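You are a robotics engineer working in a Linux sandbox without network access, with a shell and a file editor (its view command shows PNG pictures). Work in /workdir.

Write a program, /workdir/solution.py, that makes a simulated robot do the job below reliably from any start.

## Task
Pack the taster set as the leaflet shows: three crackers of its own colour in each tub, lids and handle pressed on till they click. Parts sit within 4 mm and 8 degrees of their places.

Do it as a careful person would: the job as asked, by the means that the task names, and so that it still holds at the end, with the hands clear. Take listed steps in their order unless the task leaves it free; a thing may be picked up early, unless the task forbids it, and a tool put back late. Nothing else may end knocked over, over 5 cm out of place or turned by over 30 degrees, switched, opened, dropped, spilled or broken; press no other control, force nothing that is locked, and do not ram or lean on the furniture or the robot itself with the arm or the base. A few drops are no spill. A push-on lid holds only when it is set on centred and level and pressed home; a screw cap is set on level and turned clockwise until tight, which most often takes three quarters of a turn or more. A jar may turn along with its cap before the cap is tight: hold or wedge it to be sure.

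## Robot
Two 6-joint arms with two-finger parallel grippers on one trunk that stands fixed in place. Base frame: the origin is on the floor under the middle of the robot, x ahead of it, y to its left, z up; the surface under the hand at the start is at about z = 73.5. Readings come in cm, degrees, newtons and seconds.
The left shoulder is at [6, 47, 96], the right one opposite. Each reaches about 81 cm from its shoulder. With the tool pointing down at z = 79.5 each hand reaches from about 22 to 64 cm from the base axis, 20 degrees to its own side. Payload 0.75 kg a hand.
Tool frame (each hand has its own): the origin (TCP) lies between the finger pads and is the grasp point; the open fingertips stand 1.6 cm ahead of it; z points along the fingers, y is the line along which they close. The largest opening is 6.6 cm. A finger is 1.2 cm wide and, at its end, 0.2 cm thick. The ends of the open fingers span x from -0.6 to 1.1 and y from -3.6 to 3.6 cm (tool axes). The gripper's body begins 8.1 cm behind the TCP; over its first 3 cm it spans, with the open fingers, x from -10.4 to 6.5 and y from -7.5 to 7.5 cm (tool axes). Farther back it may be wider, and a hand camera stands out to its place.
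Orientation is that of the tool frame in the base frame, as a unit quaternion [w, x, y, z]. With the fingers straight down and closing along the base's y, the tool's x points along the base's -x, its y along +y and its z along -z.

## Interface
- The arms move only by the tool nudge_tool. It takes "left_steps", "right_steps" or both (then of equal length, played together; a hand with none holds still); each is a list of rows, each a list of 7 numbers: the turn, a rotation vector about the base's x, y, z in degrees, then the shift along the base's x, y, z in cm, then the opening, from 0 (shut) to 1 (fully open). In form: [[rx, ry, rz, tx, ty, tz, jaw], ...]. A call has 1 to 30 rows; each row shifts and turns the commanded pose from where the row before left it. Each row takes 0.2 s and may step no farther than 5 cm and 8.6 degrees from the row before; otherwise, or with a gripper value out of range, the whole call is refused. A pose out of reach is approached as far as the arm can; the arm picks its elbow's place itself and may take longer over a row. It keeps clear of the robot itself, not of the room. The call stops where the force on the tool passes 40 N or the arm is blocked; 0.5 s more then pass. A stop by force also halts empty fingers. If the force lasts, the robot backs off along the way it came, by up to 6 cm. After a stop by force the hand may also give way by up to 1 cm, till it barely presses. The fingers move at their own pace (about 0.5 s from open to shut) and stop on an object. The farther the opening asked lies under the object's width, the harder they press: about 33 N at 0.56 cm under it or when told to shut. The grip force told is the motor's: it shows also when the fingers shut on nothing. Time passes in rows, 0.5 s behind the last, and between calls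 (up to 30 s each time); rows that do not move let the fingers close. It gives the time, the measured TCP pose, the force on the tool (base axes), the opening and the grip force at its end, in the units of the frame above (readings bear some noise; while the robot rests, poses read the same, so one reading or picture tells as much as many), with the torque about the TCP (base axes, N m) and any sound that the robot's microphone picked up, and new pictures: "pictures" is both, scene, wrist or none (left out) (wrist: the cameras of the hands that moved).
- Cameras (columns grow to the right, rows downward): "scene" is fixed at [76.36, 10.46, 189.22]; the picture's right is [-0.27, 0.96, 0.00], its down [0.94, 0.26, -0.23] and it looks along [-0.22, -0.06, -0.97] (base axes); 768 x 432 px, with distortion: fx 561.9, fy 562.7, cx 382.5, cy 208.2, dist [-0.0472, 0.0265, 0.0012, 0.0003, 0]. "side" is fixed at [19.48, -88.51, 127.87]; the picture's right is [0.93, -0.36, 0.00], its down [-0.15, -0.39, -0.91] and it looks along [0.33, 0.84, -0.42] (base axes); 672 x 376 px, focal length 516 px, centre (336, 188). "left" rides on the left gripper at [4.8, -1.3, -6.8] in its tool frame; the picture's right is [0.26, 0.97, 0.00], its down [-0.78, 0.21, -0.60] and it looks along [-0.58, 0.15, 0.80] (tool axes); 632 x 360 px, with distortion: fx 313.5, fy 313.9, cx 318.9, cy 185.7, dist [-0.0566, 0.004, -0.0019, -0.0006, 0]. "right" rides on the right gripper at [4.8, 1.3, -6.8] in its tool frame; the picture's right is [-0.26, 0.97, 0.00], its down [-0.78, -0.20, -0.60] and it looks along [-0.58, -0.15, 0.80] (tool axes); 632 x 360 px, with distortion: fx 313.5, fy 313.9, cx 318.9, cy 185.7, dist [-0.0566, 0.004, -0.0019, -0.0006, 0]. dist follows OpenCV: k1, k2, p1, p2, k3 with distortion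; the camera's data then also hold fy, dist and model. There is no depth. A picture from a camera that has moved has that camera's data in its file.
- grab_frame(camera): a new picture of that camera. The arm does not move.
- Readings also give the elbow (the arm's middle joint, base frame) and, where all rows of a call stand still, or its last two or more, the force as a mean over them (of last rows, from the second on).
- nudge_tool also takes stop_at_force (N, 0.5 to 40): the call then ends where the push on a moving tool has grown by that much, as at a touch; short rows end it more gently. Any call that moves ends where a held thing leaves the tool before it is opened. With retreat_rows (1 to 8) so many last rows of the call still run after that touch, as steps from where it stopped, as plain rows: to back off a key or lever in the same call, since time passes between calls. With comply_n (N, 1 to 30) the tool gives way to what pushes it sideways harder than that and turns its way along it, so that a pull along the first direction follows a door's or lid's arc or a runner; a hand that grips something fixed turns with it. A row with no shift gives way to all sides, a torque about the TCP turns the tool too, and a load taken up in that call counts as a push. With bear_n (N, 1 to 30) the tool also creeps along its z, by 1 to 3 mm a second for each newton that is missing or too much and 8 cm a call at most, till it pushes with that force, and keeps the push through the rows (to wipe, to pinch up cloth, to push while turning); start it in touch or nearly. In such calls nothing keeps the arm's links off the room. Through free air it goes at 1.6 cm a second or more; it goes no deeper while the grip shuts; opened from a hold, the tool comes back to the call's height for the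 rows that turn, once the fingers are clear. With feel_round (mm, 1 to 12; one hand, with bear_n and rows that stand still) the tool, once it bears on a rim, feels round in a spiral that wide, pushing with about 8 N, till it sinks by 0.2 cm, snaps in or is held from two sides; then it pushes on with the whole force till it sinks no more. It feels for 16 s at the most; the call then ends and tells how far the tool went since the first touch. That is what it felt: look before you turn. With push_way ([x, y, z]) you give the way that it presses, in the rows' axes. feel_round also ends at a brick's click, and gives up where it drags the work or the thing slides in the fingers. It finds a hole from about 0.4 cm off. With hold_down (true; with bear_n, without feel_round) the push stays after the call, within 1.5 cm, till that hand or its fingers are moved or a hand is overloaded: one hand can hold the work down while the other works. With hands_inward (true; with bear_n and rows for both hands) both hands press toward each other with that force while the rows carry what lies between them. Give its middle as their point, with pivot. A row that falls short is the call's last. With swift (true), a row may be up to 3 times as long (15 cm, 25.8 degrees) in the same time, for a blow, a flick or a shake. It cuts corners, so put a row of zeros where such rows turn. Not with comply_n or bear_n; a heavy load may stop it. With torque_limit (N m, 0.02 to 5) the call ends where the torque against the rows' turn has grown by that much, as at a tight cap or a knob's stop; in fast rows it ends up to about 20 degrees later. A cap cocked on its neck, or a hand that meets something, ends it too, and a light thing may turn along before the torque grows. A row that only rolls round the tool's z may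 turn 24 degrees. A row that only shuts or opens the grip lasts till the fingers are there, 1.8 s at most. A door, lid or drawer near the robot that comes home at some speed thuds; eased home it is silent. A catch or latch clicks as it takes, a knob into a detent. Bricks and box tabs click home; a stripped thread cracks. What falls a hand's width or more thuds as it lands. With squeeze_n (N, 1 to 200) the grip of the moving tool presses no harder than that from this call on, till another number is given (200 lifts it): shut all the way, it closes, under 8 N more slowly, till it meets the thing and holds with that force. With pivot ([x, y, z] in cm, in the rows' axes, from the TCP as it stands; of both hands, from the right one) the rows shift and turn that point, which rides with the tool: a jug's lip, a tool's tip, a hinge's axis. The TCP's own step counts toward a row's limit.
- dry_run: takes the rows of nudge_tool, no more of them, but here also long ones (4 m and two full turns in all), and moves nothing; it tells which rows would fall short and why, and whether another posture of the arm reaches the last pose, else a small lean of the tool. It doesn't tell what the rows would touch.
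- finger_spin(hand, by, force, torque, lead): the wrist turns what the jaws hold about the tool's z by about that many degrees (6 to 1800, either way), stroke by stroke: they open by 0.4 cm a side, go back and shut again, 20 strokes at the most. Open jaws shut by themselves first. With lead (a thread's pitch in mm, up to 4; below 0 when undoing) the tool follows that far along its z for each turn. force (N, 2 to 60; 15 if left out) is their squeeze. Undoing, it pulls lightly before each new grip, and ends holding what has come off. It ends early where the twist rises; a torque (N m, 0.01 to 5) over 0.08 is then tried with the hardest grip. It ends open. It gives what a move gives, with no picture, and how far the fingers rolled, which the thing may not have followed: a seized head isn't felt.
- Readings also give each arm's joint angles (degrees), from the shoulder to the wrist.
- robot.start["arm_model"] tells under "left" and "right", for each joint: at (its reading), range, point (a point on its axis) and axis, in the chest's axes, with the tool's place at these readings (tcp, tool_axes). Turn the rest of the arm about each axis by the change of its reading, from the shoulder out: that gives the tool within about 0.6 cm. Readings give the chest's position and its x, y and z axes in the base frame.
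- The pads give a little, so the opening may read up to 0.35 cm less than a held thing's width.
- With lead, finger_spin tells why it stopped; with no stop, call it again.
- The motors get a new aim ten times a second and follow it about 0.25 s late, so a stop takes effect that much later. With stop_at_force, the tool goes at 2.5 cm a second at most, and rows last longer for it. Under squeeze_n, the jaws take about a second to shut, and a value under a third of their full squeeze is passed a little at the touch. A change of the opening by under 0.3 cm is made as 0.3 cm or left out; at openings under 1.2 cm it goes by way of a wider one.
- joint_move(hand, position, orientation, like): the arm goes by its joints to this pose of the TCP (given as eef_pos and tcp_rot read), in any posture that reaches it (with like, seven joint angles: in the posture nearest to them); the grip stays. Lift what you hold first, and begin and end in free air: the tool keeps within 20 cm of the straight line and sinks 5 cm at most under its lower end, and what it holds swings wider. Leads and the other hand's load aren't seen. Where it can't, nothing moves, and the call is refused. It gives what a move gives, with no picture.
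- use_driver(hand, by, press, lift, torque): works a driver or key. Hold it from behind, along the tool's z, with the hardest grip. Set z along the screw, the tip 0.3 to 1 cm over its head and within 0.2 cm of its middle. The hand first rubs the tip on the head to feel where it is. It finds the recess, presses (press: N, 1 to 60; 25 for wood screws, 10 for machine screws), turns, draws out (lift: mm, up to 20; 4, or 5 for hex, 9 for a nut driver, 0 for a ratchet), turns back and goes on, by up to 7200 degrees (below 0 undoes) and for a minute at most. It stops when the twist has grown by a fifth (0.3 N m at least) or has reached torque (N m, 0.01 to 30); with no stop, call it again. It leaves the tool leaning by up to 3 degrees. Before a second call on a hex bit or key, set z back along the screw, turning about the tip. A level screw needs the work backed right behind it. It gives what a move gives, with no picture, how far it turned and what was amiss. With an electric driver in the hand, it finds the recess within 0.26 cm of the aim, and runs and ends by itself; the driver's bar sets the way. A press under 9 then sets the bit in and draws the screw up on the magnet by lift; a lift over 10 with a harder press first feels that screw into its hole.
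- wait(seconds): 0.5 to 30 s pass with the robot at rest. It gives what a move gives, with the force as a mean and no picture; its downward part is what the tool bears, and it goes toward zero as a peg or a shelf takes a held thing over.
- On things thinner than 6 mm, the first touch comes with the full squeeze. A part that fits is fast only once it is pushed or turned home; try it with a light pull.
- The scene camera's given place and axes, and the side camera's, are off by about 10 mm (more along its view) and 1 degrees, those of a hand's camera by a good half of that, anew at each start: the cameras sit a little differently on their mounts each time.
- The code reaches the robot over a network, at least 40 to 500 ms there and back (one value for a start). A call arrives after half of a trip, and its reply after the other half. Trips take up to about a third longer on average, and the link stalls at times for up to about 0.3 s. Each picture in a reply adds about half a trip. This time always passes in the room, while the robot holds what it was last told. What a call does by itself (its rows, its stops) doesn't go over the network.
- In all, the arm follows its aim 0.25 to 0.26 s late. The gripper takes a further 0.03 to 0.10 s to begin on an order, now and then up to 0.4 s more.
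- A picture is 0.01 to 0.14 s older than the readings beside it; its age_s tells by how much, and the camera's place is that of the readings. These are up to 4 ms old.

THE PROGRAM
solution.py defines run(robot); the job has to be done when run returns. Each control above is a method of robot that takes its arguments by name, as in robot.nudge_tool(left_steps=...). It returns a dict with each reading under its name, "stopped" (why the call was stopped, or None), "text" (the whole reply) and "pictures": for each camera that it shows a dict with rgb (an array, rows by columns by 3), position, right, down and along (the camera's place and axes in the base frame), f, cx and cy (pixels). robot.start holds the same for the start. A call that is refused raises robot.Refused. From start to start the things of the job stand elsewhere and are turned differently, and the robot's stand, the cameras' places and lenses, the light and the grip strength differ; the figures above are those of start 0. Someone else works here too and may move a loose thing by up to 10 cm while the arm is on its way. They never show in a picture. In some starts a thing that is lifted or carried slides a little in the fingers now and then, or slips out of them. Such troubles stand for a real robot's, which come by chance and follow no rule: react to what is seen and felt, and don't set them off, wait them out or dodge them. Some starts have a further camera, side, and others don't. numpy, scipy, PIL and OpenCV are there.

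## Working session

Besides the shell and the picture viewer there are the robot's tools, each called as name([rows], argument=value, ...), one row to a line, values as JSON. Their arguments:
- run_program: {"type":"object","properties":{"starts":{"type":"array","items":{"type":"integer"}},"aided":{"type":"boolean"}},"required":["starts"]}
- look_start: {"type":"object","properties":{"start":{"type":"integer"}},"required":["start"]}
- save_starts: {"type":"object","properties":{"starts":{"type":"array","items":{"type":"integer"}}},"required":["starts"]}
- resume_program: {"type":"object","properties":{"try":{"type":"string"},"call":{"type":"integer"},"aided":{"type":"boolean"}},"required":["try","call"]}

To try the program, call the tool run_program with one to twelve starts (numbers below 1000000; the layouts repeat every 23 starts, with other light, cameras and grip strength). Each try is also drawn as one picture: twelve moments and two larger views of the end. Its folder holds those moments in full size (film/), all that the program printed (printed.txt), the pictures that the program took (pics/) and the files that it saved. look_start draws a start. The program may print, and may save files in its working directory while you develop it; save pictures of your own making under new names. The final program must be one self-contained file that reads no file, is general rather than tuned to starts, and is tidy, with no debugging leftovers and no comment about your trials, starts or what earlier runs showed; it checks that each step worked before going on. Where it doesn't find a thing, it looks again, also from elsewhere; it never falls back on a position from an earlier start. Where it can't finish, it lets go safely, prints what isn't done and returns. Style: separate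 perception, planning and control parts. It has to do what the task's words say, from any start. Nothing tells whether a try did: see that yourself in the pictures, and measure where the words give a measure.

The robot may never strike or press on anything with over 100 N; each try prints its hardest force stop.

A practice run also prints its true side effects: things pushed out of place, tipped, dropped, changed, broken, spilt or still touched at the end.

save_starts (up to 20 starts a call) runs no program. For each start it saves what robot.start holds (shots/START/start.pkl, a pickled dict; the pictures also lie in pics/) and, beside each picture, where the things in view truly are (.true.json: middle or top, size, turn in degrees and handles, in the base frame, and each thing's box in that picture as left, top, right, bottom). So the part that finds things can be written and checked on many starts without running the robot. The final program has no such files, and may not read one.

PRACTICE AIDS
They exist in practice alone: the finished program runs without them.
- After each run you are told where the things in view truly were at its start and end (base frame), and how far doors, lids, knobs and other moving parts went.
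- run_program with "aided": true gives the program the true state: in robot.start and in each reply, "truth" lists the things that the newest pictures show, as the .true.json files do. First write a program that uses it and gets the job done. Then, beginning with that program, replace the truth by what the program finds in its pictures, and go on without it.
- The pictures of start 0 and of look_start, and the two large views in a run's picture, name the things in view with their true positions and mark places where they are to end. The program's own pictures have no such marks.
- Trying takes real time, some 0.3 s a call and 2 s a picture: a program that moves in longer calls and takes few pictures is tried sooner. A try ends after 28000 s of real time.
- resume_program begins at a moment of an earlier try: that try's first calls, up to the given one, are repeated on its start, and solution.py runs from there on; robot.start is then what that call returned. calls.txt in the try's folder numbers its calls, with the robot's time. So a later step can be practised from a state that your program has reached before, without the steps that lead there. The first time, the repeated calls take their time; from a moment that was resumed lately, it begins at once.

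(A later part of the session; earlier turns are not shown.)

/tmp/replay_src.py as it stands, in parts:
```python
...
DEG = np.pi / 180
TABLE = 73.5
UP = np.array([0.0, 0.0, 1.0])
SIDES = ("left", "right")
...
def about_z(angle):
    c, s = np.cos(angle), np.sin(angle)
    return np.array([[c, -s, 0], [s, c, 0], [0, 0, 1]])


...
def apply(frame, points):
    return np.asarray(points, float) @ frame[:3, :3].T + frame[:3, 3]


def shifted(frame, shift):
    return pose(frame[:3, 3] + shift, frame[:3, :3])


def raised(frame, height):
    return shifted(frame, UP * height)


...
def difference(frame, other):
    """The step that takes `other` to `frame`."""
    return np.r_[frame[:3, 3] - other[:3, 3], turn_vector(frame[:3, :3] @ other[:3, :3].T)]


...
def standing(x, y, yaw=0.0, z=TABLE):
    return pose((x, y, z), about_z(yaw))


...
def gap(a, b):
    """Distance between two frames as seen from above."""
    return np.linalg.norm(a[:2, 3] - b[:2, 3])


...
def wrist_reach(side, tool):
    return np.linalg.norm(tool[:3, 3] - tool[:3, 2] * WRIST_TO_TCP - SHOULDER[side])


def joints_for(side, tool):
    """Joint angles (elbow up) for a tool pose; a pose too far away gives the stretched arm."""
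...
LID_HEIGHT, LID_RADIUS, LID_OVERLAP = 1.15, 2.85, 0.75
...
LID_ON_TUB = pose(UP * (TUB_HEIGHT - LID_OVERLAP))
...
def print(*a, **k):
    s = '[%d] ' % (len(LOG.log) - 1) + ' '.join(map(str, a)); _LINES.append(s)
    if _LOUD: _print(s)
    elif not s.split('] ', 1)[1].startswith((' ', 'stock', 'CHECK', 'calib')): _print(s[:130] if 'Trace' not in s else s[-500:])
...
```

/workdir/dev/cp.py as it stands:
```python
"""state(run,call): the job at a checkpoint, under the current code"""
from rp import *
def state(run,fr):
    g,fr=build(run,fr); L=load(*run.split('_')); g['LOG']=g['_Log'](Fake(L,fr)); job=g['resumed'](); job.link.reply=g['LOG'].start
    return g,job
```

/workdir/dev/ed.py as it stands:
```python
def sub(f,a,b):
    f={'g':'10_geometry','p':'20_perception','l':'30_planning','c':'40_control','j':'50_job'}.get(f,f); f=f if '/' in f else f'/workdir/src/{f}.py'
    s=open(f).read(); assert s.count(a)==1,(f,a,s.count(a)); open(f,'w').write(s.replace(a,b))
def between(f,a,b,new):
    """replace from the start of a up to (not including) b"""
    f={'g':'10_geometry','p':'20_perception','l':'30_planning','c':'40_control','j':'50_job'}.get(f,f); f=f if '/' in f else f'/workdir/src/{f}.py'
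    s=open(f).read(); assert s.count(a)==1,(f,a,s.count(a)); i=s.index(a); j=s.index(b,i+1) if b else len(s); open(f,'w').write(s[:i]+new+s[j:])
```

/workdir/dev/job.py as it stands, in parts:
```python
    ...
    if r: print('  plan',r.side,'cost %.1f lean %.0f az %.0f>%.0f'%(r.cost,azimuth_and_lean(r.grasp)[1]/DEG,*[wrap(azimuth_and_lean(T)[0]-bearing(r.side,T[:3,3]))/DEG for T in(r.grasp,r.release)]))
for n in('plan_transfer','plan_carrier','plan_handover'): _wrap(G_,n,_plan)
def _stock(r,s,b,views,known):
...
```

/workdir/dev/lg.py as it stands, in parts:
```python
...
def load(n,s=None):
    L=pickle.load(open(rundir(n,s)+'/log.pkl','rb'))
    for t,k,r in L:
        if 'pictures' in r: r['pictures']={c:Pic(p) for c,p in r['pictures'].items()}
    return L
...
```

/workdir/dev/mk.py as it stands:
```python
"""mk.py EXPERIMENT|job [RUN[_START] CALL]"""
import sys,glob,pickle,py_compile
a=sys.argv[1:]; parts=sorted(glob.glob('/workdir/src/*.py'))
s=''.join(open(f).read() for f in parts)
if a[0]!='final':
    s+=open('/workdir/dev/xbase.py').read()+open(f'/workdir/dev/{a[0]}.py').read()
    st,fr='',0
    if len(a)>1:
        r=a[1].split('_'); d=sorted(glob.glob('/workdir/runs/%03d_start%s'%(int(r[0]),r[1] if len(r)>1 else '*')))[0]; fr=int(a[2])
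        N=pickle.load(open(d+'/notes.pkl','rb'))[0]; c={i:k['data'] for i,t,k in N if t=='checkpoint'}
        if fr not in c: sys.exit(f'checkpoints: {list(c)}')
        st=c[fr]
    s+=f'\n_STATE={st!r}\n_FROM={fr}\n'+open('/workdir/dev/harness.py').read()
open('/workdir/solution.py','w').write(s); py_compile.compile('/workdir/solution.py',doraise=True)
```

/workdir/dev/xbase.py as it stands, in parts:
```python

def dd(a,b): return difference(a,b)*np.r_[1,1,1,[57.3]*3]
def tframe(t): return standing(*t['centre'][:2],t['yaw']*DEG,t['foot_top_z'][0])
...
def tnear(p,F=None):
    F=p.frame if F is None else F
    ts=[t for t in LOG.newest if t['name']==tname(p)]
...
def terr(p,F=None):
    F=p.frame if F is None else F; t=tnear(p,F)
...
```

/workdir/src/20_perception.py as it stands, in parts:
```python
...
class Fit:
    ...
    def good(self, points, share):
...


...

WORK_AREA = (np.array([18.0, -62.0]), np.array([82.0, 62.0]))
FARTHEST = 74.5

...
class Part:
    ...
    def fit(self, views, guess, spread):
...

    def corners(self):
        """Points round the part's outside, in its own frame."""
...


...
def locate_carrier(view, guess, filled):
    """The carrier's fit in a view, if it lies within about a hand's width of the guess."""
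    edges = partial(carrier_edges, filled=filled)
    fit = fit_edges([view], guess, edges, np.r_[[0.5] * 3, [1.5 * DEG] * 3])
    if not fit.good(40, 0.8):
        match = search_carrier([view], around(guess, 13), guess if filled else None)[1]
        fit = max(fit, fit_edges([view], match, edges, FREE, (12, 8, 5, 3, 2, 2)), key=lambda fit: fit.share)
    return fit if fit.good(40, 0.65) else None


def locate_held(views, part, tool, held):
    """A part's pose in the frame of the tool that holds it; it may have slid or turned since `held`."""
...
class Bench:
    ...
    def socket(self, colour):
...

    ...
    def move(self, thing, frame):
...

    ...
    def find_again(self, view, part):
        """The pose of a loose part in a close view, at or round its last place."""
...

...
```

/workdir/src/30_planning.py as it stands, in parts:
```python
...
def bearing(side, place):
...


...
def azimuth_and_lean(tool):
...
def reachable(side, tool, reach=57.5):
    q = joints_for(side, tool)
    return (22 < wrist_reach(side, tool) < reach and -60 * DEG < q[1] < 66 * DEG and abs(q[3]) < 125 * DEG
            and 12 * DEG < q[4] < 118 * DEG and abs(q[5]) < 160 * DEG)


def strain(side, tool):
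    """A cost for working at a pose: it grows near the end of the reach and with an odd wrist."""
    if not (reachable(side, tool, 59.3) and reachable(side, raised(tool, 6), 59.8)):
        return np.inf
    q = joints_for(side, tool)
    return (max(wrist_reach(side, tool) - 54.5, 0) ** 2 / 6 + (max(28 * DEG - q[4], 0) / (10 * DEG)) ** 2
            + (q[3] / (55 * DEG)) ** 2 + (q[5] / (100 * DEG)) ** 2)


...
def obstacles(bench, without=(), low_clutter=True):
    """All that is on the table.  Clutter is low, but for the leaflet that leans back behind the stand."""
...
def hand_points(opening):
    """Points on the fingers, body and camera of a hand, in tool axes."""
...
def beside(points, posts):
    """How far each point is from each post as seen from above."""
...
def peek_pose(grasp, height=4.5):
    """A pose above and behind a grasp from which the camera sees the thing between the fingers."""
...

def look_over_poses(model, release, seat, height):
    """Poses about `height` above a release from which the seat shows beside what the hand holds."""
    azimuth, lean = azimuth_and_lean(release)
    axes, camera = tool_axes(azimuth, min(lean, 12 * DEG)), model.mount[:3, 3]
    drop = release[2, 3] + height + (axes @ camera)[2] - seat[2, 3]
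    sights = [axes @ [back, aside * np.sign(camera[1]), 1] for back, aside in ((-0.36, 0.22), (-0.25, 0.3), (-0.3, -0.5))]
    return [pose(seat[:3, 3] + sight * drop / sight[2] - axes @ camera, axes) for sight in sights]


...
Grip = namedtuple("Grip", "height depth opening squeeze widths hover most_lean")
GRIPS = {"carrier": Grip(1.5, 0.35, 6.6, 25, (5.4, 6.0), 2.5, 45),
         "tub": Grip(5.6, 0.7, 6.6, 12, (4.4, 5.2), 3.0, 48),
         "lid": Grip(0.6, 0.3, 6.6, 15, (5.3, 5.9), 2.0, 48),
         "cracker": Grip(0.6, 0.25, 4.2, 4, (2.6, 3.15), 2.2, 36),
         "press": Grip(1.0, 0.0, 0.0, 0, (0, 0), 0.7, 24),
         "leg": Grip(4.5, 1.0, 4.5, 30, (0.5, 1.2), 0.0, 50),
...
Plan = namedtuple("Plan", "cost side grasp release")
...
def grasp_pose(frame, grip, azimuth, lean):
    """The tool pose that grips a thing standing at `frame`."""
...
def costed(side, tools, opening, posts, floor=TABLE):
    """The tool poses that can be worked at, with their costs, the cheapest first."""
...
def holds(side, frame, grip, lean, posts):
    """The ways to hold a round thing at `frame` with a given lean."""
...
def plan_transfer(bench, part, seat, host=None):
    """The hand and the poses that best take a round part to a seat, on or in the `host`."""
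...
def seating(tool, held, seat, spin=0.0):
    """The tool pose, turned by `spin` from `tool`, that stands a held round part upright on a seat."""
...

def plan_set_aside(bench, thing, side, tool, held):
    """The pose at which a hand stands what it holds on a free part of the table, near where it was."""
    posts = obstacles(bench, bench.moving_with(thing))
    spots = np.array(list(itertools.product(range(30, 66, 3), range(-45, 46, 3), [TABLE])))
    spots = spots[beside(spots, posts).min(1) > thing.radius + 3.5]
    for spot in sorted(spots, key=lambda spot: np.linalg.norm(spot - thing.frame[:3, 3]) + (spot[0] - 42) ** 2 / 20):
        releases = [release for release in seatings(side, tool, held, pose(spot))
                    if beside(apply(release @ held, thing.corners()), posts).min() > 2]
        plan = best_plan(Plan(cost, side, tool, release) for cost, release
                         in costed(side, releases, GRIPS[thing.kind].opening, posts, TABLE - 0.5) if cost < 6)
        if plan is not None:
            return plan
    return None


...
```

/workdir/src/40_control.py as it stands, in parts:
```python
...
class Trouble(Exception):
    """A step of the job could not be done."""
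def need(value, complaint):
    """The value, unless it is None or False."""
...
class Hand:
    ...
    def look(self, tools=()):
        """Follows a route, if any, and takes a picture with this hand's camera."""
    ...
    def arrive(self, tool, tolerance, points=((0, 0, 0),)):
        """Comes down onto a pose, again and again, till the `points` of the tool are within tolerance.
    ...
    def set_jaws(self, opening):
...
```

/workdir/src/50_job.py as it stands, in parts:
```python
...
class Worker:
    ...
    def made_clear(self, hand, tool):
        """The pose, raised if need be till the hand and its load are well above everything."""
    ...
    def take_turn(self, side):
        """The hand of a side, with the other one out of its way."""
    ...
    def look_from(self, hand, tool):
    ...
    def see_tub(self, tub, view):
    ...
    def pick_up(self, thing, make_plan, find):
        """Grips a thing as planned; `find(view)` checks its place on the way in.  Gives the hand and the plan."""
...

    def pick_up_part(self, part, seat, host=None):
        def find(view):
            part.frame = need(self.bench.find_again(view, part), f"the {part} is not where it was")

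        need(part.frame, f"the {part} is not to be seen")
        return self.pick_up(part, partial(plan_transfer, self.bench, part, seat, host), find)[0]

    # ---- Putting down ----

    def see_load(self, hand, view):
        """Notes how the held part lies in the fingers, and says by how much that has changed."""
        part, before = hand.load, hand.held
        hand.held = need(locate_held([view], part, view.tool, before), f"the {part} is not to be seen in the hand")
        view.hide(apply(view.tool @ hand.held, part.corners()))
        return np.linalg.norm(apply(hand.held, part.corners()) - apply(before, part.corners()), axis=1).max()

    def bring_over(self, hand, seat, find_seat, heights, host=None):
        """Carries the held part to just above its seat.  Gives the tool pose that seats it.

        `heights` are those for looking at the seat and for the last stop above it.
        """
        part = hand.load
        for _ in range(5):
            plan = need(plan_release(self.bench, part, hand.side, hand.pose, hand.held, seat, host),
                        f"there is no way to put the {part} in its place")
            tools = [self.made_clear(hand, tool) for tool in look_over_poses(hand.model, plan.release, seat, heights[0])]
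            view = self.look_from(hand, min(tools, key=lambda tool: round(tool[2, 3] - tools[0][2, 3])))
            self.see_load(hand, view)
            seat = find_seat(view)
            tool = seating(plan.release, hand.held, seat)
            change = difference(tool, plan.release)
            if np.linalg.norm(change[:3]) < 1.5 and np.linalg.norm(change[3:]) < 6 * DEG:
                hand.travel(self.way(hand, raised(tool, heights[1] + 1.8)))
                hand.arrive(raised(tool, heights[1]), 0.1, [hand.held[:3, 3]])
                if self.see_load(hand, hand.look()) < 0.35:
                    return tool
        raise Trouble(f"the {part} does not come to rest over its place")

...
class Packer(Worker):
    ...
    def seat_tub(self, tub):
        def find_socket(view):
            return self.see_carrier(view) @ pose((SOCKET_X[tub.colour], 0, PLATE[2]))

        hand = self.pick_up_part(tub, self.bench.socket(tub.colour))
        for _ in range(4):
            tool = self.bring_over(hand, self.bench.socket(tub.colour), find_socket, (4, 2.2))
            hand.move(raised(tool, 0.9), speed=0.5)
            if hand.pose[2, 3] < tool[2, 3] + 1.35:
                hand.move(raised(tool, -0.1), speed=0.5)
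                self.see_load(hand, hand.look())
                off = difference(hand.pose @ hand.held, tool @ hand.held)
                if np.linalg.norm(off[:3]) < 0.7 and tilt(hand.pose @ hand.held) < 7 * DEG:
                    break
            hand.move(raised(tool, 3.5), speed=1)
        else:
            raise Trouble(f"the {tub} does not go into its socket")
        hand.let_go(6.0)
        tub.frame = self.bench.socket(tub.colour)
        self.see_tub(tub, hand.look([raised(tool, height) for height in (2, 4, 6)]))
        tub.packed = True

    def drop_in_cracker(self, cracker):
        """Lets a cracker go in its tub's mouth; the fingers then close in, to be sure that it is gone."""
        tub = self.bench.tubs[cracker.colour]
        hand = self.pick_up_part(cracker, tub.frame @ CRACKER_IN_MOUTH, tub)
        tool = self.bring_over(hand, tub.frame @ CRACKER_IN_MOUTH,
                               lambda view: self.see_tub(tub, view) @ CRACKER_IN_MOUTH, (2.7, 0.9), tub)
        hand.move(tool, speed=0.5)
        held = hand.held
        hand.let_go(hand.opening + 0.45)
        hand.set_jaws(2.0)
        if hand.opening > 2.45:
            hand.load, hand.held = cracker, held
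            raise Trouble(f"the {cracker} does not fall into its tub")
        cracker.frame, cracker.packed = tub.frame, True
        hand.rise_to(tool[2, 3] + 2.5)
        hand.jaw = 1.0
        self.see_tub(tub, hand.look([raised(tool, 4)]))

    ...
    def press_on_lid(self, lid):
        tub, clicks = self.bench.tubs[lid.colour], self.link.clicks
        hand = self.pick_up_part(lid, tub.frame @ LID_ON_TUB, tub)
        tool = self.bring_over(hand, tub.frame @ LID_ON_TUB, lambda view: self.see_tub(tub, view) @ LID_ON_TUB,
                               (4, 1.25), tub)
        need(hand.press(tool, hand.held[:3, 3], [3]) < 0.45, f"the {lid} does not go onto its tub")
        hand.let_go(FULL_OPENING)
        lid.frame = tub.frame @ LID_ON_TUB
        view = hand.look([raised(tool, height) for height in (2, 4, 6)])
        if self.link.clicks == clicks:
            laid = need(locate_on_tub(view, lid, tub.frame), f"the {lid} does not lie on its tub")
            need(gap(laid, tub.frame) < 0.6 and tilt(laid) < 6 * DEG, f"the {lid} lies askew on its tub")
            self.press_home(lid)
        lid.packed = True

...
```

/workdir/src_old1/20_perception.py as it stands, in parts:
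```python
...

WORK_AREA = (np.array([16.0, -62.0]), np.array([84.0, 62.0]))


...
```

```bash
cd /workdir/dev && cat > u3.py <<'EOF'
from nv import *
import glob,json,os
S=np.array([[6,47],[6,-47]])
print(sorted(os.listdir('/workdir/shots'),key=int))
st=pickle.load(open('/workdir/shots/0/start.pkl','rb'))
for j in st['arm_model']['right']['joints'] if 'joints' in st['arm_model']['right'] else st['arm_model']['right']: print(j)
for s in range(23):
    T={}
    for f in glob.glob(f'/workdir/shots/{s}/**/*.true.json',recursive=True):
        d=json.load(open(f)); d=d if isinstance(d,list) else d.get('things') or list(d.values())[0]
        for t in d: T[(t['name'],tuple(np.round(t['centre'][:2])))]=t
    o={}
    for (n,_),t in T.items():
        o.setdefault(n.split()[-1],[]).append(round(float(np.linalg.norm(S-t['centre'][:2],axis=1).min())))
    print(s,{k:sorted(v) for k,v in o.items()})
EOF
python u3.py; grep -h MOVED ../runs/02[2-6]*/dbg.txt | cut -c1-200
```

```text
['0', '1', '2', '3', '4', '5', '6', '7', '8', '9', '10', '11', '12', '13', '14', '15', '16', '17', '18', '19', '20', '21', '22']
at
range
point
axis
slides
tcp
tool_axes
0 {'carrier': [67], 'tub': [43, 49, 65], 'cracker': [44, 45, 49, 50, 52, 54, 55, 56, 57], 'lid': [53, 61, 67]}
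1 {'carrier': [56], 'tub': [50, 56, 67], 'cracker': [46, 48, 51, 54, 55, 56, 58, 59, 60], 'lid': [52, 64, 66]}
2 {'carrier': [67], 'tub': [47, 55, 57], 'cracker': [46, 47, 51, 51, 54, 56, 57, 57, 59], 'lid': [41, 54, 58]}
3 {'carrier': [52], 'tub': [40, 63, 63], 'cracker': [36, 39, 41, 46, 46, 46, 48, 50, 51], 'lid': [41, 54, 56]}
4 {'carrier': [58], 'tub': [42, 55, 65], 'cracker': [37, 37, 38, 42, 43, 43, 48, 48, 48], 'lid': [57, 68, 70]}
5 {'carrier': [53], 'tub': [46, 54, 68], 'cracker': [43, 45, 49, 51, 53, 54, 56, 56, 58], 'lid': [53, 63, 71]}
6 {'carrier': [62], 'tub': [54, 61, 69], 'cracker': [44, 44, 45, 49, 50, 51, 55, 55, 55], 'lid': [35, 53, 58]}
7 {'carrier': [70], 'tub': [38, 59, 59], 'cracker': [43, 45, 47, 48, 49, 53, 54, 56, 58], 'lid': [45, 50, 56]}
8 {'carrier': [57], 'tub': [42, 49, 55], 'cracker': [35, 38, 39, 44, 46, 46, 47, 50, 50], 'lid': [43, 55, 67]}
9 {'carrier': [68], 'tub': [53, 56, 64], 'cracker': [36, 37, 42, 42, 44, 47, 47, 48, 49], 'lid': [34, 44, 55]}
10 {'carrier': [61], 'tub': [42, 59, 70], 'cracker': [39, 40, 41, 45, 45, 47, 50, 51, 52], 'lid': [50, 54, 65]}
11 {'carrier': [57], 'tub': [33, 50, 69], 'cracker': [40, 42, 45, 49, 50, 50, 52, 53, 55], 'lid': [46, 59, 62]}
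12 {'carrier': [65], 'tub': [39, 44, 52], 'cracker': [37, 40, 42, 47, 47, 47, 49, 51, 52], 'lid': [53, 56, 70]}
13 {'carrier': [58], 'tub': [44, 47, 53], 'cracker': [49, 49, 51, 54, 55, 56, 59, 60, 60], 'lid': [65, 67, 68]}
14 {'carrier': [67], 'tub': [58, 66, 67], 'cracker': [47, 48, 51, 53, 54, 56, 58, 59, 60], 'lid': [47, 48, 59]}
15 {'carrier': [59], 'tub': [42, 45, 53], 'cracker': [41, 41, 42, 46, 46, 48, 51, 52, 53], 'lid': [54, 64, 69]}
16 {'carrier': [66], 'tub': [36, 44, 54], 'cracker': [39, 41, 45, 46, 48, 50, 51, 51, 53], 'lid': [58, 65, 67]}
17 {'carrier': [60], 'tub': [39, 56, 56], 'cracker': [46, 46, 46, 51, 51, 52, 56, 56, 57], 'lid': [51, 63, 65]}
18 {'carrier': [50], 'tub': [49, 57, 64], 'cracker': [35, 38, 39, 44, 46, 47, 47, 50, 51], 'lid': [43, 65, 71]}
19 {'carrier': [58], 'tub': [45, 59, 70], 'cracker': [39, 41, 44, 48, 49, 49, 51, 52, 54], 'lid': [39, 51, 53]}
20 {'carrier': [52], 'tub': [41, 56, 67], 'cracker': [42, 43, 47, 49, 51, 52, 54, 54, 56], 'lid': [33, 57, 70]}
21 {'carrier': [68], 'tub': [38, 42, 54], 'cracker': [46, 47, 50, 52, 53, 55, 57, 58, 59], 'lid': [45, 47, 59]}
22 {'carrier': [56], 'tub': [39, 51, 53], 'cracker': [42, 43, 48, 48, 50, 53, 53, 54, 56], 'lid': [61, 62, 68]}
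[26] !! MOVED pink tub carrier [46.8, 8.3, 74.7] 165.0 [41.4, 8.6, 74.7] 165.0 0
[27] !! MOVED pink tub carrier [41.4, 8.6, 74.7] 165.0 [39.4, 8.7, 74.7] 164.0 0
[101] !! MOVED red taster tub [48.1, 13.7, 77.1] 129.0 [43.5, 20.6, 77.1] 129.0 0
[329] !! MOVED green taster lid [71.9, -32.0, 74.1] 122.0 [77.6, -34.0, 74.1] 122.0 0
[330] !! MOVED green taster lid [77.6, -34.0, 74.1] 122.0 [79.5, -34.7, 74.1] 123.0 0
[44] !! MOVED red taster tub [51.8, -1.6, 77.1] -155.0 [56.0, -6.0, 77.1] -145.0 0
```

```bash
cd /workdir/dev && cat > u4.py <<'EOF'
from cp import *
st=pickle.load(open('/workdir/shots/0/start.pkl','rb'))
print(st['arm_model']['right']['range'], st['arm_model']['right']['at'])
g,job=state('26_6568',325); globals().update({k:v for k,v in g.items() if not k.startswith('__') and k!='print'})
b=job.bench
print([(str(p),p.frame[:2,3].round(1),p.packed) for p in b.parts if p.kind!='cracker'])
for kind in('lid','tub'):
  grip=GRIPS[kind]
  for d in np.arange(68,80,1.):
    F=standing(6+d*np.cos(.17),-47+d*np.sin(.17)); o=[]
    for lean in range(24,73,4):
        T=grasp_pose(F,grip,.17,lean*DEG); q=joints_for('right',T)/DEG; low=apply(T,hand_points(6.6))[:,2].min()-TABLE
        if wrist_reach('right',T)<60.6 and low>0: o.append('%d:r%.1f q1 %.0f q4 %.0f low %.1f%s'%(lean,wrist_reach('right',T),q[1],q[4],low,'' if strain('right',T)<np.inf else ' X'))
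    print(kind,d,' | '.join(o[-4:]))
EOF
python u4.py; sed -n '/CHECKPOINT green lid/,$p' ../runs/026_start6568/dbg.txt | cut -c1-200 | head -30
```

```text
[[-175.0, 175.0], [-104.0, 70.0], [0.0, 0.0], [2.0, 178.0], [-175.0, 175.0], [-105.0, 126.0], [-175.0, 175.0]] [54.05, 26.08, 0.0, 66.32, 0.0, 88.63, 53.7]
[('green tub', array([28.8, -4.3]), True), ('orange tub', array([28.7,  2.8]), True), ('red tub', array([28.9, 10.3]), True), ('green lid', array([ 72.6, -31. ]), False), ('orange lid', array([57.8, -6. ]), False), ('red lid', array([28.9, 10.2]), True)]
lid 68.0 40:r54.8 q1 59 q4 19 low 0.3 | 44:r53.8 q1 58 q4 12 low 0.3 X | 48:r52.8 q1 57 q4 5 low 0.3 X | 52:r52.0 q1 57 q4 2 low 0.3 X
lid 69.0 40:r55.8 q1 61 q4 22 low 0.3 | 44:r54.8 q1 60 q4 14 low 0.3 | 48:r53.8 q1 59 q4 7 low 0.3 X | 52:r53.0 q1 59 q4 0 low 0.3 X
lid 70.0 40:r56.8 q1 64 q4 24 low 0.3 | 44:r55.7 q1 62 q4 16 low 0.3 | 48:r54.8 q1 61 q4 9 low 0.3 X | 52:r54.0 q1 61 q4 2 low 0.3 X
lid 71.0 40:r57.8 q1 66 q4 27 low 0.3 X | 44:r56.7 q1 65 q4 19 low 0.3 | 48:r55.8 q1 63 q4 12 low 0.3 X | 52:r55.0 q1 63 q4 4 low 0.3 X
lid 72.0 40:r58.8 q1 70 q4 31 low 0.3 X | 44:r57.7 q1 67 q4 22 low 0.3 X | 48:r56.8 q1 66 q4 14 low 0.3 | 52:r56.0 q1 65 q4 7 low 0.3 X
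lid 73.0 40:r59.8 q1 74 q4 36 low 0.3 X | 44:r58.7 q1 71 q4 26 low 0.3 X | 48:r57.8 q1 69 q4 17 low 0.3 X | 52:r57.0 q1 67 q4 10 low 0.3 X
lid 74.0 44:r59.7 q1 75 q4 30 low 0.3 X | 48:r58.8 q1 72 q4 21 low 0.3 X | 52:r58.0 q1 70 q4 13 low 0.3 X
lid 75.0 48:r59.8 q1 76 q4 26 low 0.3 X | 52:r59.0 q1 74 q4 17 low 0.3 X
lid 76.0 52:r60.0 q1 78 q4 22 low 0.3 X
lid 77.0 
lid 78.0 
lid 79.0 
tub 68.0 60:r50.4 q1 52 q4 11 low 3.8 X | 64:r49.9 q1 53 q4 18 low 3.1 X | 68:r49.5 q1 54 q4 24 low 2.5 X | 72:r49.2 q1 55 q4 30 low 1.9 X
tub 69.0 60:r51.4 q1 54 q4 9 low 3.8 X | 64:r50.8 q1 55 q4 16 low 3.1 X | 68:r50.5 q1 56 q4 22 low 2.5 X | 72:r50.2 q1 57 q4 28 low 1.9 X
tub 70.0 60:r52.4 q1 56 q4 7 low 3.8 X | 64:r51.8 q1 56 q4 14 low 3.1 X | 68:r51.4 q1 57 q4 20 low 2.5 X | 72:r51.2 q1 58 q4 26 low 1.9 X
tub 71.0 60:r53.4 q1 57 q4 5 low 3.8 X | 64:r52.8 q1 58 q4 12 low 3.1 X | 68:r52.4 q1 59 q4 18 low 2.5 X | 72:r52.2 q1 60 q4 24 low 1.9 X
tub 72.0 60:r54.4 q1 59 q4 3 low 3.8 X | 64:r53.8 q1 60 q4 10 low 3.1 X | 68:r53.4 q1 60 q4 16 low 2.5 X | 72:r53.1 q1 61 q4 22 low 1.9 X
tub 73.0 60:r55.4 q1 61 q4 1 low 3.8 X | 64:r54.8 q1 62 q4 7 low 3.1 X | 68:r54.4 q1 62 q4 14 low 2.5 X | 72:r54.1 q1 63 q4 20 low 1.9 X
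tub 74.0 60:r56.3 q1 64 q4 2 low 3.8 X | 64:r55.8 q1 64 q4 5 low 3.1 X | 68:r55.4 q1 64 q4 11 low 2.5 X | 72:r55.1 q1 65 q4 17 low 1.9 X
tub 75.0 60:r57.3 q1 66 q4 5 low 3.8 X | 64:r56.8 q1 66 q4 2 low 3.1 X | 68:r56.4 q1 66 q4 9 low 2.5 X | 72:r56.1 q1 67 q4 15 low 1.9 X
tub 76.0 60:r58.3 q1 69 q4 8 low 3.8 X | 64:r57.8 q1 69 q4 1 low 3.1 X | 68:r57.4 q1 69 q4 6 low 2.5 X | 72:r57.1 q1 70 q4 12 low 1.9 X
tub 77.0 60:r59.3 q1 73 q4 12 low 3.8 X | 64:r58.8 q1 72 q4 5 low 3.1 X | 68:r58.3 q1 72 q4 2 low 2.5 X | 72:r58.1 q1 72 q4 9 low 1.9 X
tub 78.0 60:r60.3 q1 79 q4 19 low 3.8 X | 64:r59.8 q1 77 q4 9 low 3.1 X | 68:r59.3 q1 76 q4 2 low 2.5 X | 72:r59.0 q1 76 q4 5 low 1.9 X
tub 79.0 68:r60.3 q1 82 q4 8 low 2.5 X | 72:r60.0 q1 81 q4 0 low 1.9 X
[327] CHECKPOINT green lid
[327]   plan right cost 4.5 lean 36 az -0>73
[329] !! MOVED green taster lid [71.9, -32.0, 74.1] 122.0 [77.6, -34.0, 74.1] 122.0 0
[329]   find green lid [ 5.54 -1.95  0.08] (72 1.00) Terr [0.57 1.02 0.09] tilt 0
[329] Packing the green lid: there is no way to move the green lid.
[330] !! MOVED green taster lid [77.6, -34.0, 74.1] 122.0 [79.5, -34.7, 74.1] 123.0 0
[347]   carrier [-0.09  0.16  0.02  0.29  0.42 -0.21] (97 0.99) Terr [0.11 0.46 0.02] tilt 0
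[347]   on tub green lid [-0.89  0.49 -0.1   0.78  0.61 -0.  ] False (22 0.36) Terr [-51.78  30.92   7.02] tilt 0
[347]   on tub green lid [-0.39  0.39 -0.04 -0.07  0.49 -0.  ] False (32 0.44) Terr [-51.28  30.82   7.08] tilt 0
[347]   seated green tub [ 0.33 -0.05  0.03 -0.16 -0.13  0.  ] True (176 1.00) Terr [0.34 0.27 0.03] tilt 0
[347] stock green lid None stand (array([66. ,  6.8]), 92)
[361] stock green lid None stand (array([66. ,  6.8]), 92)
[361]   IN [('gtu', [0.1, -0.1, 4.3], 0), ('gcr', [1.1, 0.1, 3.3], 92), ('gcr', [-0.7, -0.2, 2.3], 129), ('gcr', [-0.5, 0.5, 4.7], 49)]
[361] CHECKPOINT green lid
[361] Packing the green lid: the green lid is not to be seen.
[378]   carrier [-0.07  0.1   0.    0.11  0.3   0.12] (93 0.98) Terr [0.13 0.4  0.  ] tilt 0
[378]   on tub green lid [-0.93  0.33 -0.1   0.41  0.76 -0.  ] False (22 0.37) Terr [-51.77  30.7    7.02] tilt 0
[378]   on tub green lid [-0.4   0.39 -0.05  0.21  0.45  0.  ] False (30 0.42) Terr [-51.24  30.76   7.07] tilt 0
[378]   seated green tub [ 0.2  -0.21  0.04 -0.39 -0.14 -0.  ] True (176 1.00) Terr [0.25 0.05 0.04] tilt 0
[378] stock green lid None stand (array([66. ,  6.8]), 92)
[392] stock green lid None stand (array([66. ,  6.8]), 92)
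[392]   IN [('gtu', [0.1, -0.1, 4.3], 0), ('gcr', [1.1, 0.1, 3.3], 92), ('gcr', [-0.7, -0.2, 2.3], 129), ('gcr', [-0.5, 0.5, 4.7], 49)]
[392] CHECKPOINT green lid
[392] Packing the green lid: the green lid is not to be seen.
[409]   carrier [-0.04  0.14 -0.03  0.09  0.41  0.  ] (98 1.00) Terr [ 0.16  0.44 -0.03] tilt 0
[409]   on tub green lid [-0.91  0.43 -0.12  0.16  0.91  0.  ] False (21 0.36) Terr [-51.72  30.83   7.  ] tilt 0
[409]   on tub green lid [-0.4   0.37 -0.05  0.24  0.49 -0.  ] False (28 0.39) Terr [-51.22  30.78   7.07] tilt 0
[409]   seated green tub [ 0.22 -0.08  0.04 -0.29 -0.2  -0.  ] True (175 0.99) Terr [0.3  0.22 0.04] tilt 0
[409] stock green lid None stand (array([66. ,  6.8]), 92)
[423] stock green lid None stand (array([66. ,  6.8]), 92)
```

```bash
cd /workdir && cp -r src src_old5 && cd dev && cat > e6.py <<'EOF'
from ed import *
# 1: soft edges from close by
sub('p','''    """The carrier's fit in a view, if it lies within about a hand's width of the guess."""
''','''    """The carrier's fit in a view, if it lies within about a hand's width of the guess.

    Its rounded edges look soft from close by, so fewer of them need agree if it is just where it was.
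    """
''')
sub('p','''    return fit if fit.good(40, 0.65) else None


def locate_held''','''    return fit if fit.good(40, 0.42 if gap(fit.frame, guess) < 0.5 else 0.65) else None


def locate_held''')
# 2: far things
sub('p','''np.array([82.0, 62.0]))
FARTHEST = 74.5''','''np.array([84.0, 62.0]))
FARTHEST = 77.0''')
sub('l','-60 * DEG < q[1] < 66 * DEG','-60 * DEG < q[1] < 68.5 * DEG')
sub('l','''    return (max(wrist_reach(side, tool) - 54.5, 0) ** 2 / 6 + (max(28 * DEG - q[4], 0) / (10 * DEG)) ** 2
            + (q[3] / (55 * DEG)) ** 2 + (q[5] / (100 * DEG)) ** 2)''','''    return (max(wrist_reach(side, tool) - 54.5, 0) ** 2 / 6 + (max(q[1] - 65 * DEG, 0) / DEG) ** 2
            + (max(28 * DEG - q[4], 0) / (10 * DEG)) ** 2 + (q[3] / (55 * DEG)) ** 2 + (q[5] / (100 * DEG)) ** 2)''')
sub('l','''def plan_set_aside(''','''def plan_slide(bench, lid):
    """How shut fingertips best get onto the near half of a lid's top, and where they slide it to."""
    grip, posts, plans = GRIPS["press"], obstacles(bench, [lid], low_clutter=False), []
    for side, aside, lean in itertools.product(SIDES, (0, -30, 30), range(36, 53, 2)):
        inward = -about_z(bearing(side, lid.frame[:3, 3]))[:, 0]
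        spot, slide = shifted(lid.frame, 1.5 * inward + (LID_HEIGHT - grip.height) * UP), 6 * about_z(aside * DEG) @ inward
        if beside(apply(shifted(lid.frame, slide), lid.corners()), posts).min() > 1:
            plans += [Plan(cost + (aside / 15) ** 2 + more, side, tool, end)
                      for cost, tool in holds(side, spot, grip, lean * DEG, posts)
                      for more, end in costed(side, [shifted(tool, slide)], grip.opening, posts)]
    return min(plans, key=first, default=None)


def plan_set_aside(''')
between('j','    def pick_up_part(','    # ---- Putting down','''    def see_part(self, part, view):
        part.frame = need(self.bench.find_again(view, part), f"the {part} is not where it was")

    def slide_nearer(self, lid):
        """Draws a lid that lies too far off to be gripped toward the arm, with fingertips on its top."""
        plan = need(plan_slide(self.bench, lid), f"the {lid} is out of reach")
        hand = self.take_turn(plan.side)
        hand.jaw = 1.0
        self.see_part(lid, self.look_from(hand, peek_pose(plan.grasp)))
        plan = plan_slide(self.bench, lid)
        need(plan is not None and plan.side == hand.side, f"the {lid} is out of reach")
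        hand.set_jaws(0)
        hand.arrive(raised(plan.grasp, 1.2), 0.3)
        hand.move(raised(plan.grasp, -0.6), raised(plan.release, -0.6), speed=0.5)
        hand.move(raised(plan.release, 3))
        lid.frame = shifted(lid.frame, difference(plan.release, plan.grasp)[:3])

    def pick_up_part(self, part, seat, host=None):
        need(part.frame, f"the {part} is not to be seen")
        make_plan = partial(plan_transfer, self.bench, part, seat, host)
        if part.kind == "lid" and make_plan() is None:
            self.slide_nearer(part)
        return self.pick_up(part, make_plan, partial(self.see_part, part))[0]

''')
# 3a, 4: other places to look from
sub('j','''    def bring_over(self,''','''    def look_over(self, hand, tools, find_seat):
        """Sees the held part and its seat in one picture, from the best of some poses that shows both."""
        tools = [self.made_clear(hand, tool) for tool in tools]
        costs = [round(tool[2, 3] - tools[0][2, 3]) + 9 * (not reachable(hand.side, tool, 59)) for tool in tools]
        for _, tool in sorted(zip(costs, tools), key=first):
            view = self.look_from(hand, tool)
            try:
                self.see_load(hand, view)
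                return find_seat(view)
            except Trouble as trouble:
                complaint = str(trouble)
        raise Trouble(complaint)

    def bring_over(self,''')
between('j','            tools = [self.made_clear(hand, tool) for tool in look_over_poses','            tool = seating(plan.release','''            seat = self.look_over(hand, look_over_poses(hand.model, plan.release, seat, heights[0]), find_seat)
''')
# 3b: looking back
sub('l','''def look_over_poses(''','''def way_out(release):
    """The way on which open fingers leave a thing, to where the camera sees it between them."""
    return [raised(release, 1.6), raised(release, 3.2), peek_pose(release, 5.5)]


def look_over_poses(''')
sub('j','self.see_tub(tub, hand.look([raised(tool, height) for height in (2, 4, 6)]))','self.see_tub(tub, hand.look(way_out(tool)))')
sub('j','view = hand.look([raised(tool, height) for height in (2, 4, 6)])','view = hand.look(way_out(tool))')
sub('j','self.see_tub(tub, hand.look([raised(tool, 4)]))','self.see_tub(tub, hand.look(way_out(tool)[1:]))')
EOF
python e6.py && sed -i "s/for n in('plan_transfer','plan_carrier','plan_handover')/for n in('plan_transfer','plan_carrier','plan_handover','plan_slide')/" job.py && cat > u4.py <<'EOF'
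from cp import *
g,job=state('26_6568',327); globals().update({k:v for k,v in g.items() if not k.startswith('__') and k!='print'}); g['_LOUD']=False
b=job.bench
lid=b.lids['green']
for col in('green','red'):
 for ang in(.17,.45):
  o=[]
  for d in np.arange(70,78,.5):
    lid.frame=standing(6+d*np.cos(ang),-47+d*np.sin(ang)); tub=b.tubs[col]
    p=plan_transfer(b,lid,tub.frame@LID_ON_TUB,tub); s=plan_slide(b,lid) if p is None else None
    o.append('%.1f:%s'%(d,'T%.0f/%.0f'%(azimuth_and_lean(p.grasp)[1]/DEG,p.cost) if p else 'S%.0f/%.0f'%(azimuth_and_lean(s.grasp)[1]/DEG,s.cost) if s else '-'))
  print(col,ang,' '.join(o))
lid.frame=None
for t in b.parts: t.packed=False; t.frame=None
for col in('green','orange','red'):
 for ang in(.17,.45):
  o=[]
  for d in np.arange(70,78,.5):
    tub=b.tubs[col]; tub.frame=standing(6+d*np.cos(ang),-47+d*np.sin(ang))
    p=plan_transfer(b,tub,b.socket(col)); o.append('%.1f:%s'%(d,'T%.0f/%.0f'%(azimuth_and_lean(p.grasp)[1]/DEG,p.cost) if p else '-')); tub.frame=None
  print('tub',col,ang,' '.join(o))
EOF
python u4.py
```

```text
green 0.17 70.0:T40/6 70.5:T40/6 71.0:T44/7 71.5:T44/8 72.0:T48/10 72.5:T48/13 73.0:S44/6 73.5:S46/8 74.0:S50/11 74.5:S52/16 75.0:- 75.5:- 76.0:- 76.5:- 77.0:- 77.5:-
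green 0.45 70.0:T40/6 70.5:T40/6 71.0:T44/7 71.5:T44/8 72.0:T48/11 72.5:T48/17 73.0:S44/6 73.5:S46/8 74.0:S50/12 74.5:S52/19 75.0:- 75.5:- 76.0:- 76.5:- 77.0:- 77.5:-
red 0.17 70.0:T40/7 70.5:T40/7 71.0:T44/8 71.5:T44/9 72.0:T48/11 72.5:T48/15 73.0:S44/6 73.5:S46/8 74.0:S50/11 74.5:S52/16 75.0:- 75.5:- 76.0:- 76.5:- 77.0:- 77.5:-
red 0.45 70.0:T40/7 70.5:T40/7 71.0:T44/8 71.5:T44/10 72.0:T48/13 72.5:T48/19 73.0:S44/6 73.5:S46/8 74.0:S50/12 74.5:S52/19 75.0:- 75.5:- 76.0:- 76.5:- 77.0:- 77.5:-
tub green 0.17 70.0:T40/6 70.5:T40/6 71.0:T44/7 71.5:T44/7 72.0:T44/7 72.5:T44/8 73.0:T48/8 73.5:T48/9 74.0:T48/14 74.5:- 75.0:- 75.5:- 76.0:- 76.5:- 77.0:- 77.5:-
tub green 0.45 70.0:T40/6 70.5:T40/6 71.0:T44/7 71.5:T44/7 72.0:T44/8 72.5:T48/9 73.0:T48/10 73.5:T48/16 74.0:- 74.5:- 75.0:- 75.5:- 76.0:- 76.5:- 77.0:- 77.5:-
tub orange 0.17 70.0:T40/5 70.5:T40/6 71.0:T44/6 71.5:T44/6 72.0:T44/7 72.5:T44/7 73.0:T48/8 73.5:T48/9 74.0:T48/14 74.5:- 75.0:- 75.5:- 76.0:- 76.5:- 77.0:- 77.5:-
tub orange 0.45 70.0:T40/5 70.5:T40/6 71.0:T44/6 71.5:T44/7 72.0:T44/8 72.5:T48/9 73.0:T48/10 73.5:T48/16 74.0:- 74.5:- 75.0:- 75.5:- 76.0:- 76.5:- 77.0:- 77.5:-
tub red 0.17 70.0:T40/5 70.5:T40/5 71.0:T40/6 71.5:T40/6 72.0:T44/7 72.5:T44/7 73.0:T48/8 73.5:T48/9 74.0:T48/13 74.5:- 75.0:- 75.5:- 76.0:- 76.5:- 77.0:- 77.5:-
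tub red 0.45 70.0:T40/5 70.5:T40/5 71.0:T40/6 71.5:T44/7 72.0:T44/8 72.5:T48/9 73.0:T48/10 73.5:T48/16 74.0:- 74.5:- 75.0:- 75.5:- 76.0:- 76.5:- 77.0:- 77.5:-
```

```bash
cd /workdir/dev && python - <<'EOF'
from ed import *
sub('l','"tub": Grip(5.6, 0.7, 6.6, 12, (4.4, 5.2), 3.0, 48)','"tub": Grip(5.6, 0.7, 6.6, 12, (4.4, 5.2), 3.0, 56)')
sub('l','-60 * DEG < q[1] < 68.5 * DEG','-60 * DEG < q[1] < 69.3 * DEG')
sub('l','1.5 * inward','1.7 * inward')
EOF
python u4.py; python mk.py job 26_6568 327; head -5 ../runs/026_start6568/calls.txt; sed -n 326,332p ../runs/026_start6568/calls.txt | cut -c1-150
```

```text
green 0.17 70.0:T40/6 70.5:T40/6 71.0:T44/7 71.5:T44/8 72.0:T48/10 72.5:T48/13 73.0:T48/22 73.5:S46/7 74.0:S48/10 74.5:S52/14 75.0:S52/20 75.5:- 76.0:- 76.5:- 77.0:- 77.5:-
green 0.45 70.0:T40/6 70.5:T40/6 71.0:T44/7 71.5:T44/8 72.0:T48/11 72.5:T48/17 73.0:S44/5 73.5:S46/7 74.0:S48/11 74.5:S52/16 75.0:- 75.5:- 76.0:- 76.5:- 77.0:- 77.5:-
red 0.17 70.0:T40/7 70.5:T40/7 71.0:T44/8 71.5:T44/9 72.0:T48/11 72.5:T48/15 73.0:T48/23 73.5:S46/7 74.0:S48/10 74.5:S52/14 75.0:S52/20 75.5:- 76.0:- 76.5:- 77.0:- 77.5:-
red 0.45 70.0:T40/7 70.5:T40/7 71.0:T44/8 71.5:T44/10 72.0:T48/13 72.5:T48/19 73.0:S44/5 73.5:S46/7 74.0:S48/11 74.5:S52/16 75.0:- 75.5:- 76.0:- 76.5:- 77.0:- 77.5:-
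tub green 0.17 70.0:T40/6 70.5:T40/6 71.0:T44/7 71.5:T44/7 72.0:T44/7 72.5:T44/8 73.0:T48/8 73.5:T48/9 74.0:T52/10 74.5:T52/14 75.0:T56/17 75.5:T56/26 76.0:- 76.5:- 77.0:- 77.5:-
tub green 0.45 70.0:T40/6 70.5:T40/6 71.0:T44/7 71.5:T44/7 72.0:T44/8 72.5:T48/9 73.0:T48/10 73.5:T48/16 74.0:- 74.5:- 75.0:- 75.5:- 76.0:- 76.5:- 77.0:- 77.5:-
tub orange 0.17 70.0:T40/5 70.5:T40/6 71.0:T44/6 71.5:T44/6 72.0:T44/7 72.5:T44/7 73.0:T48/8 73.5:T48/9 74.0:T52/10 74.5:T52/13 75.0:T56/16 75.5:T56/26 76.0:- 76.5:- 77.0:- 77.5:-
tub orange 0.45 70.0:T40/5 70.5:T40/6 71.0:T44/6 71.5:T44/7 72.0:T44/8 72.5:T48/9 73.0:T48/10 73.5:T52/13 74.0:- 74.5:- 75.0:- 75.5:- 76.0:- 76.5:- 77.0:- 77.5:-
tub red 0.17 70.0:T40/5 70.5:T40/5 71.0:T40/6 71.5:T40/6 72.0:T44/7 72.5:T44/7 73.0:T48/8 73.5:T48/9 74.0:T52/10 74.5:T52/13 75.0:T56/16 75.5:T56/26 76.0:- 76.5:- 77.0:- 77.5:-
tub red 0.45 70.0:T40/5 70.5:T40/5 71.0:T40/6 71.5:T44/7 72.0:T44/8 72.5:T48/9 73.0:T48/10 73.5:T52/13 74.0:- 74.5:- 75.0:- 75.5:- 76.0:- 76.5:- 77.0:- 77.5:-
1 1.5 s joint_move
2 3.7 s joint_move
3 3.8 s grab_frame
4 8.0 s nudge_tool
5 10.4 s nudge_tool
326 585.4 s nudge_tool
327 586.5 s nudge_tool
328 590.0 s nudge_tool
329 594.2 s nudge_tool
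330 595.5 s nudge_tool
331 599.5 s nudge_tool
332 600.3 s joint_move
```

resume_program(try="026_start6568", call=327, aided=true)

```text
start 6568: the program ran to its end; ended at 763 s after 73 calls; force stops 0; side effects: none; picture: runs/027_start6568/film.png
truly, at the start (base frame, cm): pink tub carrier middle [48.0, 7.1, 74.7], turned 166.0 degrees; green taster tub middle [48.0, -27.0, 77.1], turned -109.0 degrees; green wheel cracker middle [54.1, 40.5, 74.7], turned -139.0 degrees; green wheel cracker middle [58.7, 28.4, 74.7], turned 133.0 degrees; green wheel cracker middle [65.5, 45.0, 74.7], turned -95.0 degrees; orange taster tub middle [49.3, -42.6, 77.1], turned -132.0 degrees; orange wheel cracker middle [53.4, 29.1, 74.7], turned -103.0 degrees; orange wheel cracker middle [60.2, 45.4, 74.7], turned 80.0 degrees; orange wheel cracker middle [64.6, 33.8, 74.7], turned 63.0 degrees; red taster tub middle [45.2, -11.8, 77.1], turned 145.0 degrees; red wheel cracker middle [54.5, 45.6, 74.7], turned 77.0 degrees; red wheel cracker middle [59.2, 34.4, 74.7], turned -21.0 degrees; red wheel cracker middle [64.9, 39.1, 74.7], turned 166.0 degrees; green taster lid middle [71.9, -32.0, 74.1], turned 122.0 degrees; orange taster lid middle [57.4, -6.8, 74.1], turned 162.0 degrees; red taster lid middle [66.4, -18.7, 74.1], turned -160.0 degrees
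truly, at the end (base frame, cm): pink tub carrier middle [28.6, 2.5, 74.7], turned 89.0 degrees; green taster tub middle [28.6, -4.6, 77.8], turned -72.0 degrees; green wheel cracker middle [28.4, -3.6, 76.8], turned -172.0 degrees; green wheel cracker middle [28.7, -5.4, 75.8], turned -49.0 degrees; green wheel cracker middle [28.0, -5.2, 78.2], turned -158.0 degrees; orange taster tub middle [28.5, 2.6, 77.8], turned -72.0 degrees; orange wheel cracker middle [28.5, 2.5, 75.4], turned -142.0 degrees; orange wheel cracker middle [28.9, 3.1, 78.7], turned 22.0 degrees; orange wheel cracker middle [28.1, 2.2, 77.1], turned 2.0 degrees; red taster tub middle [28.9, 9.7, 77.8], turned 173.0 degrees; red wheel cracker middle [29.4, 8.7, 78.8], turned 26.0 degrees; red wheel cracker middle [29.0, 9.8, 75.4], turned -101.0 degrees; red wheel cracker middle [28.6, 10.2, 77.1], turned 179.0 degrees; green taster lid middle [79.5, -34.7, 74.1], turned 123.0 degrees; orange taster lid middle [28.5, 2.6, 81.2], turned -171.0 degrees; red taster lid middle [28.9, 9.7, 81.2], turned -118.0 degrees
[329] !! MOVED green taster lid [71.9, -32.0, 74.1] 122.0 [77.6, -34.0, 74.1] 122.0 0
[329] Packing the green lid: there is no way to move the green lid.
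[330] !! MOVED green taster lid [77.6, -34.0, 74.1] 122.0 [79.5, -34.7, 74.1] 123.0 0
[347] Packing the green lid: the green lid is out of reach.
[364] Packing the green lid: the green lid is out of reach.
[381] Packing the green lid: the green lid is out of reach.
[400] Not done. Not packed: green lid, pink handle.
[400] real s 136 cpu 14
```

```bash
cd /workdir && cut -c1-200 runs/027_start6568/dbg.txt | head -30
```

```text
[327] CHECKPOINT green lid
[327]   plan right cost 4.5 lean 36 az -0>73
[327]   plan right cost 4.5 lean 36 az -0>73
[329] !! MOVED green taster lid [71.9, -32.0, 74.1] 122.0 [77.6, -34.0, 74.1] 122.0 0
[329]   find green lid [ 5.54 -1.93  0.09] (72 1.00) Terr [0.57 1.04 0.1 ] tilt 0
[329] Packing the green lid: there is no way to move the green lid.
[330] !! MOVED green taster lid [77.6, -34.0, 74.1] 122.0 [79.5, -34.7, 74.1] 123.0 0
[347]   carrier [-0.06  0.11 -0.01  0.21  0.3  -0.07] (93 0.95) Terr [ 0.14  0.41 -0.01] tilt 0
[347]   on tub green lid [-0.86  0.46 -0.11  0.26  0.6  -0.  ] False (22 0.35) Terr [-51.69  30.84   7.01] tilt 0
[347]   on tub green lid [-0.4   0.4  -0.05 -0.13  0.62  0.  ] False (30 0.42) Terr [-51.23  30.78   7.07] tilt 0
[347]   seated green tub [ 0.21 -0.03  0.02 -0.2  -0.02 -0.  ] True (176 1.00) Terr [0.28 0.25 0.02] tilt 0
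[347] stock green lid ([80.3, -33.6], 1.3) stand (array([66. ,  6.8]), 92)
[347]   IN [('gtu', [0.1, -0.1, 4.3], 0), ('gcr', [1.1, 0.1, 3.3], 92), ('gcr', [-0.7, -0.2, 2.3], 129), ('gcr', [-0.5, 0.5, 4.7], 49)]
[347] CHECKPOINT green lid
[347] Packing the green lid: the green lid is out of reach.
[364]   carrier [-0.03  0.11  0.05  0.27  0.31 -0.33] (85 0.89) Terr [0.17 0.41 0.05] tilt 0
[364]   on tub green lid [-0.88  0.44 -0.1   0.58  0.75 -0.  ] False (23 0.40) Terr [-51.73  30.82   7.02] tilt 0
[364]   on tub green lid [-0.38  0.39 -0.05  0.01  0.61 -0.  ] False (32 0.44) Terr [-51.23  30.77   7.07] tilt 0
[364]   seated green tub [ 0.25 -0.11  0.05 -0.31 -0.09 -0.  ] True (176 1.00) Terr [0.3  0.17 0.05] tilt 0
[364] stock green lid ([80.3, -33.6], 1.3) stand (array([66. ,  6.8]), 92)
[364]   IN [('gtu', [0.1, -0.1, 4.3], 0), ('gcr', [1.1, 0.1, 3.3], 92), ('gcr', [-0.7, -0.2, 2.3], 129), ('gcr', [-0.5, 0.5, 4.7], 49)]
[364] CHECKPOINT green lid
[364] Packing the green lid: the green lid is out of reach.
[381]   carrier [-0.03  0.11 -0.02  0.1   0.32  0.24] (95 0.98) Terr [ 0.17  0.41 -0.02] tilt 0
[381]   on tub green lid [-0.99  0.5  -0.11  0.57  0.81 -0.  ] False (23 0.38) Terr [-51.81  30.88   7.01] tilt 0
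[381]   on tub green lid [-0.43  0.4  -0.04 -0.07  0.35 -0.  ] False (32 0.44) Terr [-51.25  30.78   7.08] tilt 0
[381]   seated green tub [ 0.19 -0.04  0.02 -0.2  -0.05 -0.  ] True (176 1.00) Terr [0.27 0.24 0.02] tilt 0
[381] stock green lid ([80.3, -33.6], 1.4) stand (array([66. ,  6.8]), 92)
[381]   IN [('gtu', [0.1, -0.1, 4.3], 0), ('gcr', [1.1, 0.1, 3.3], 92), ('gcr', [-0.7, -0.2, 2.3], 129), ('gcr', [-0.5, 0.5, 4.7], 49)]
[381] CHECKPOINT green lid
```

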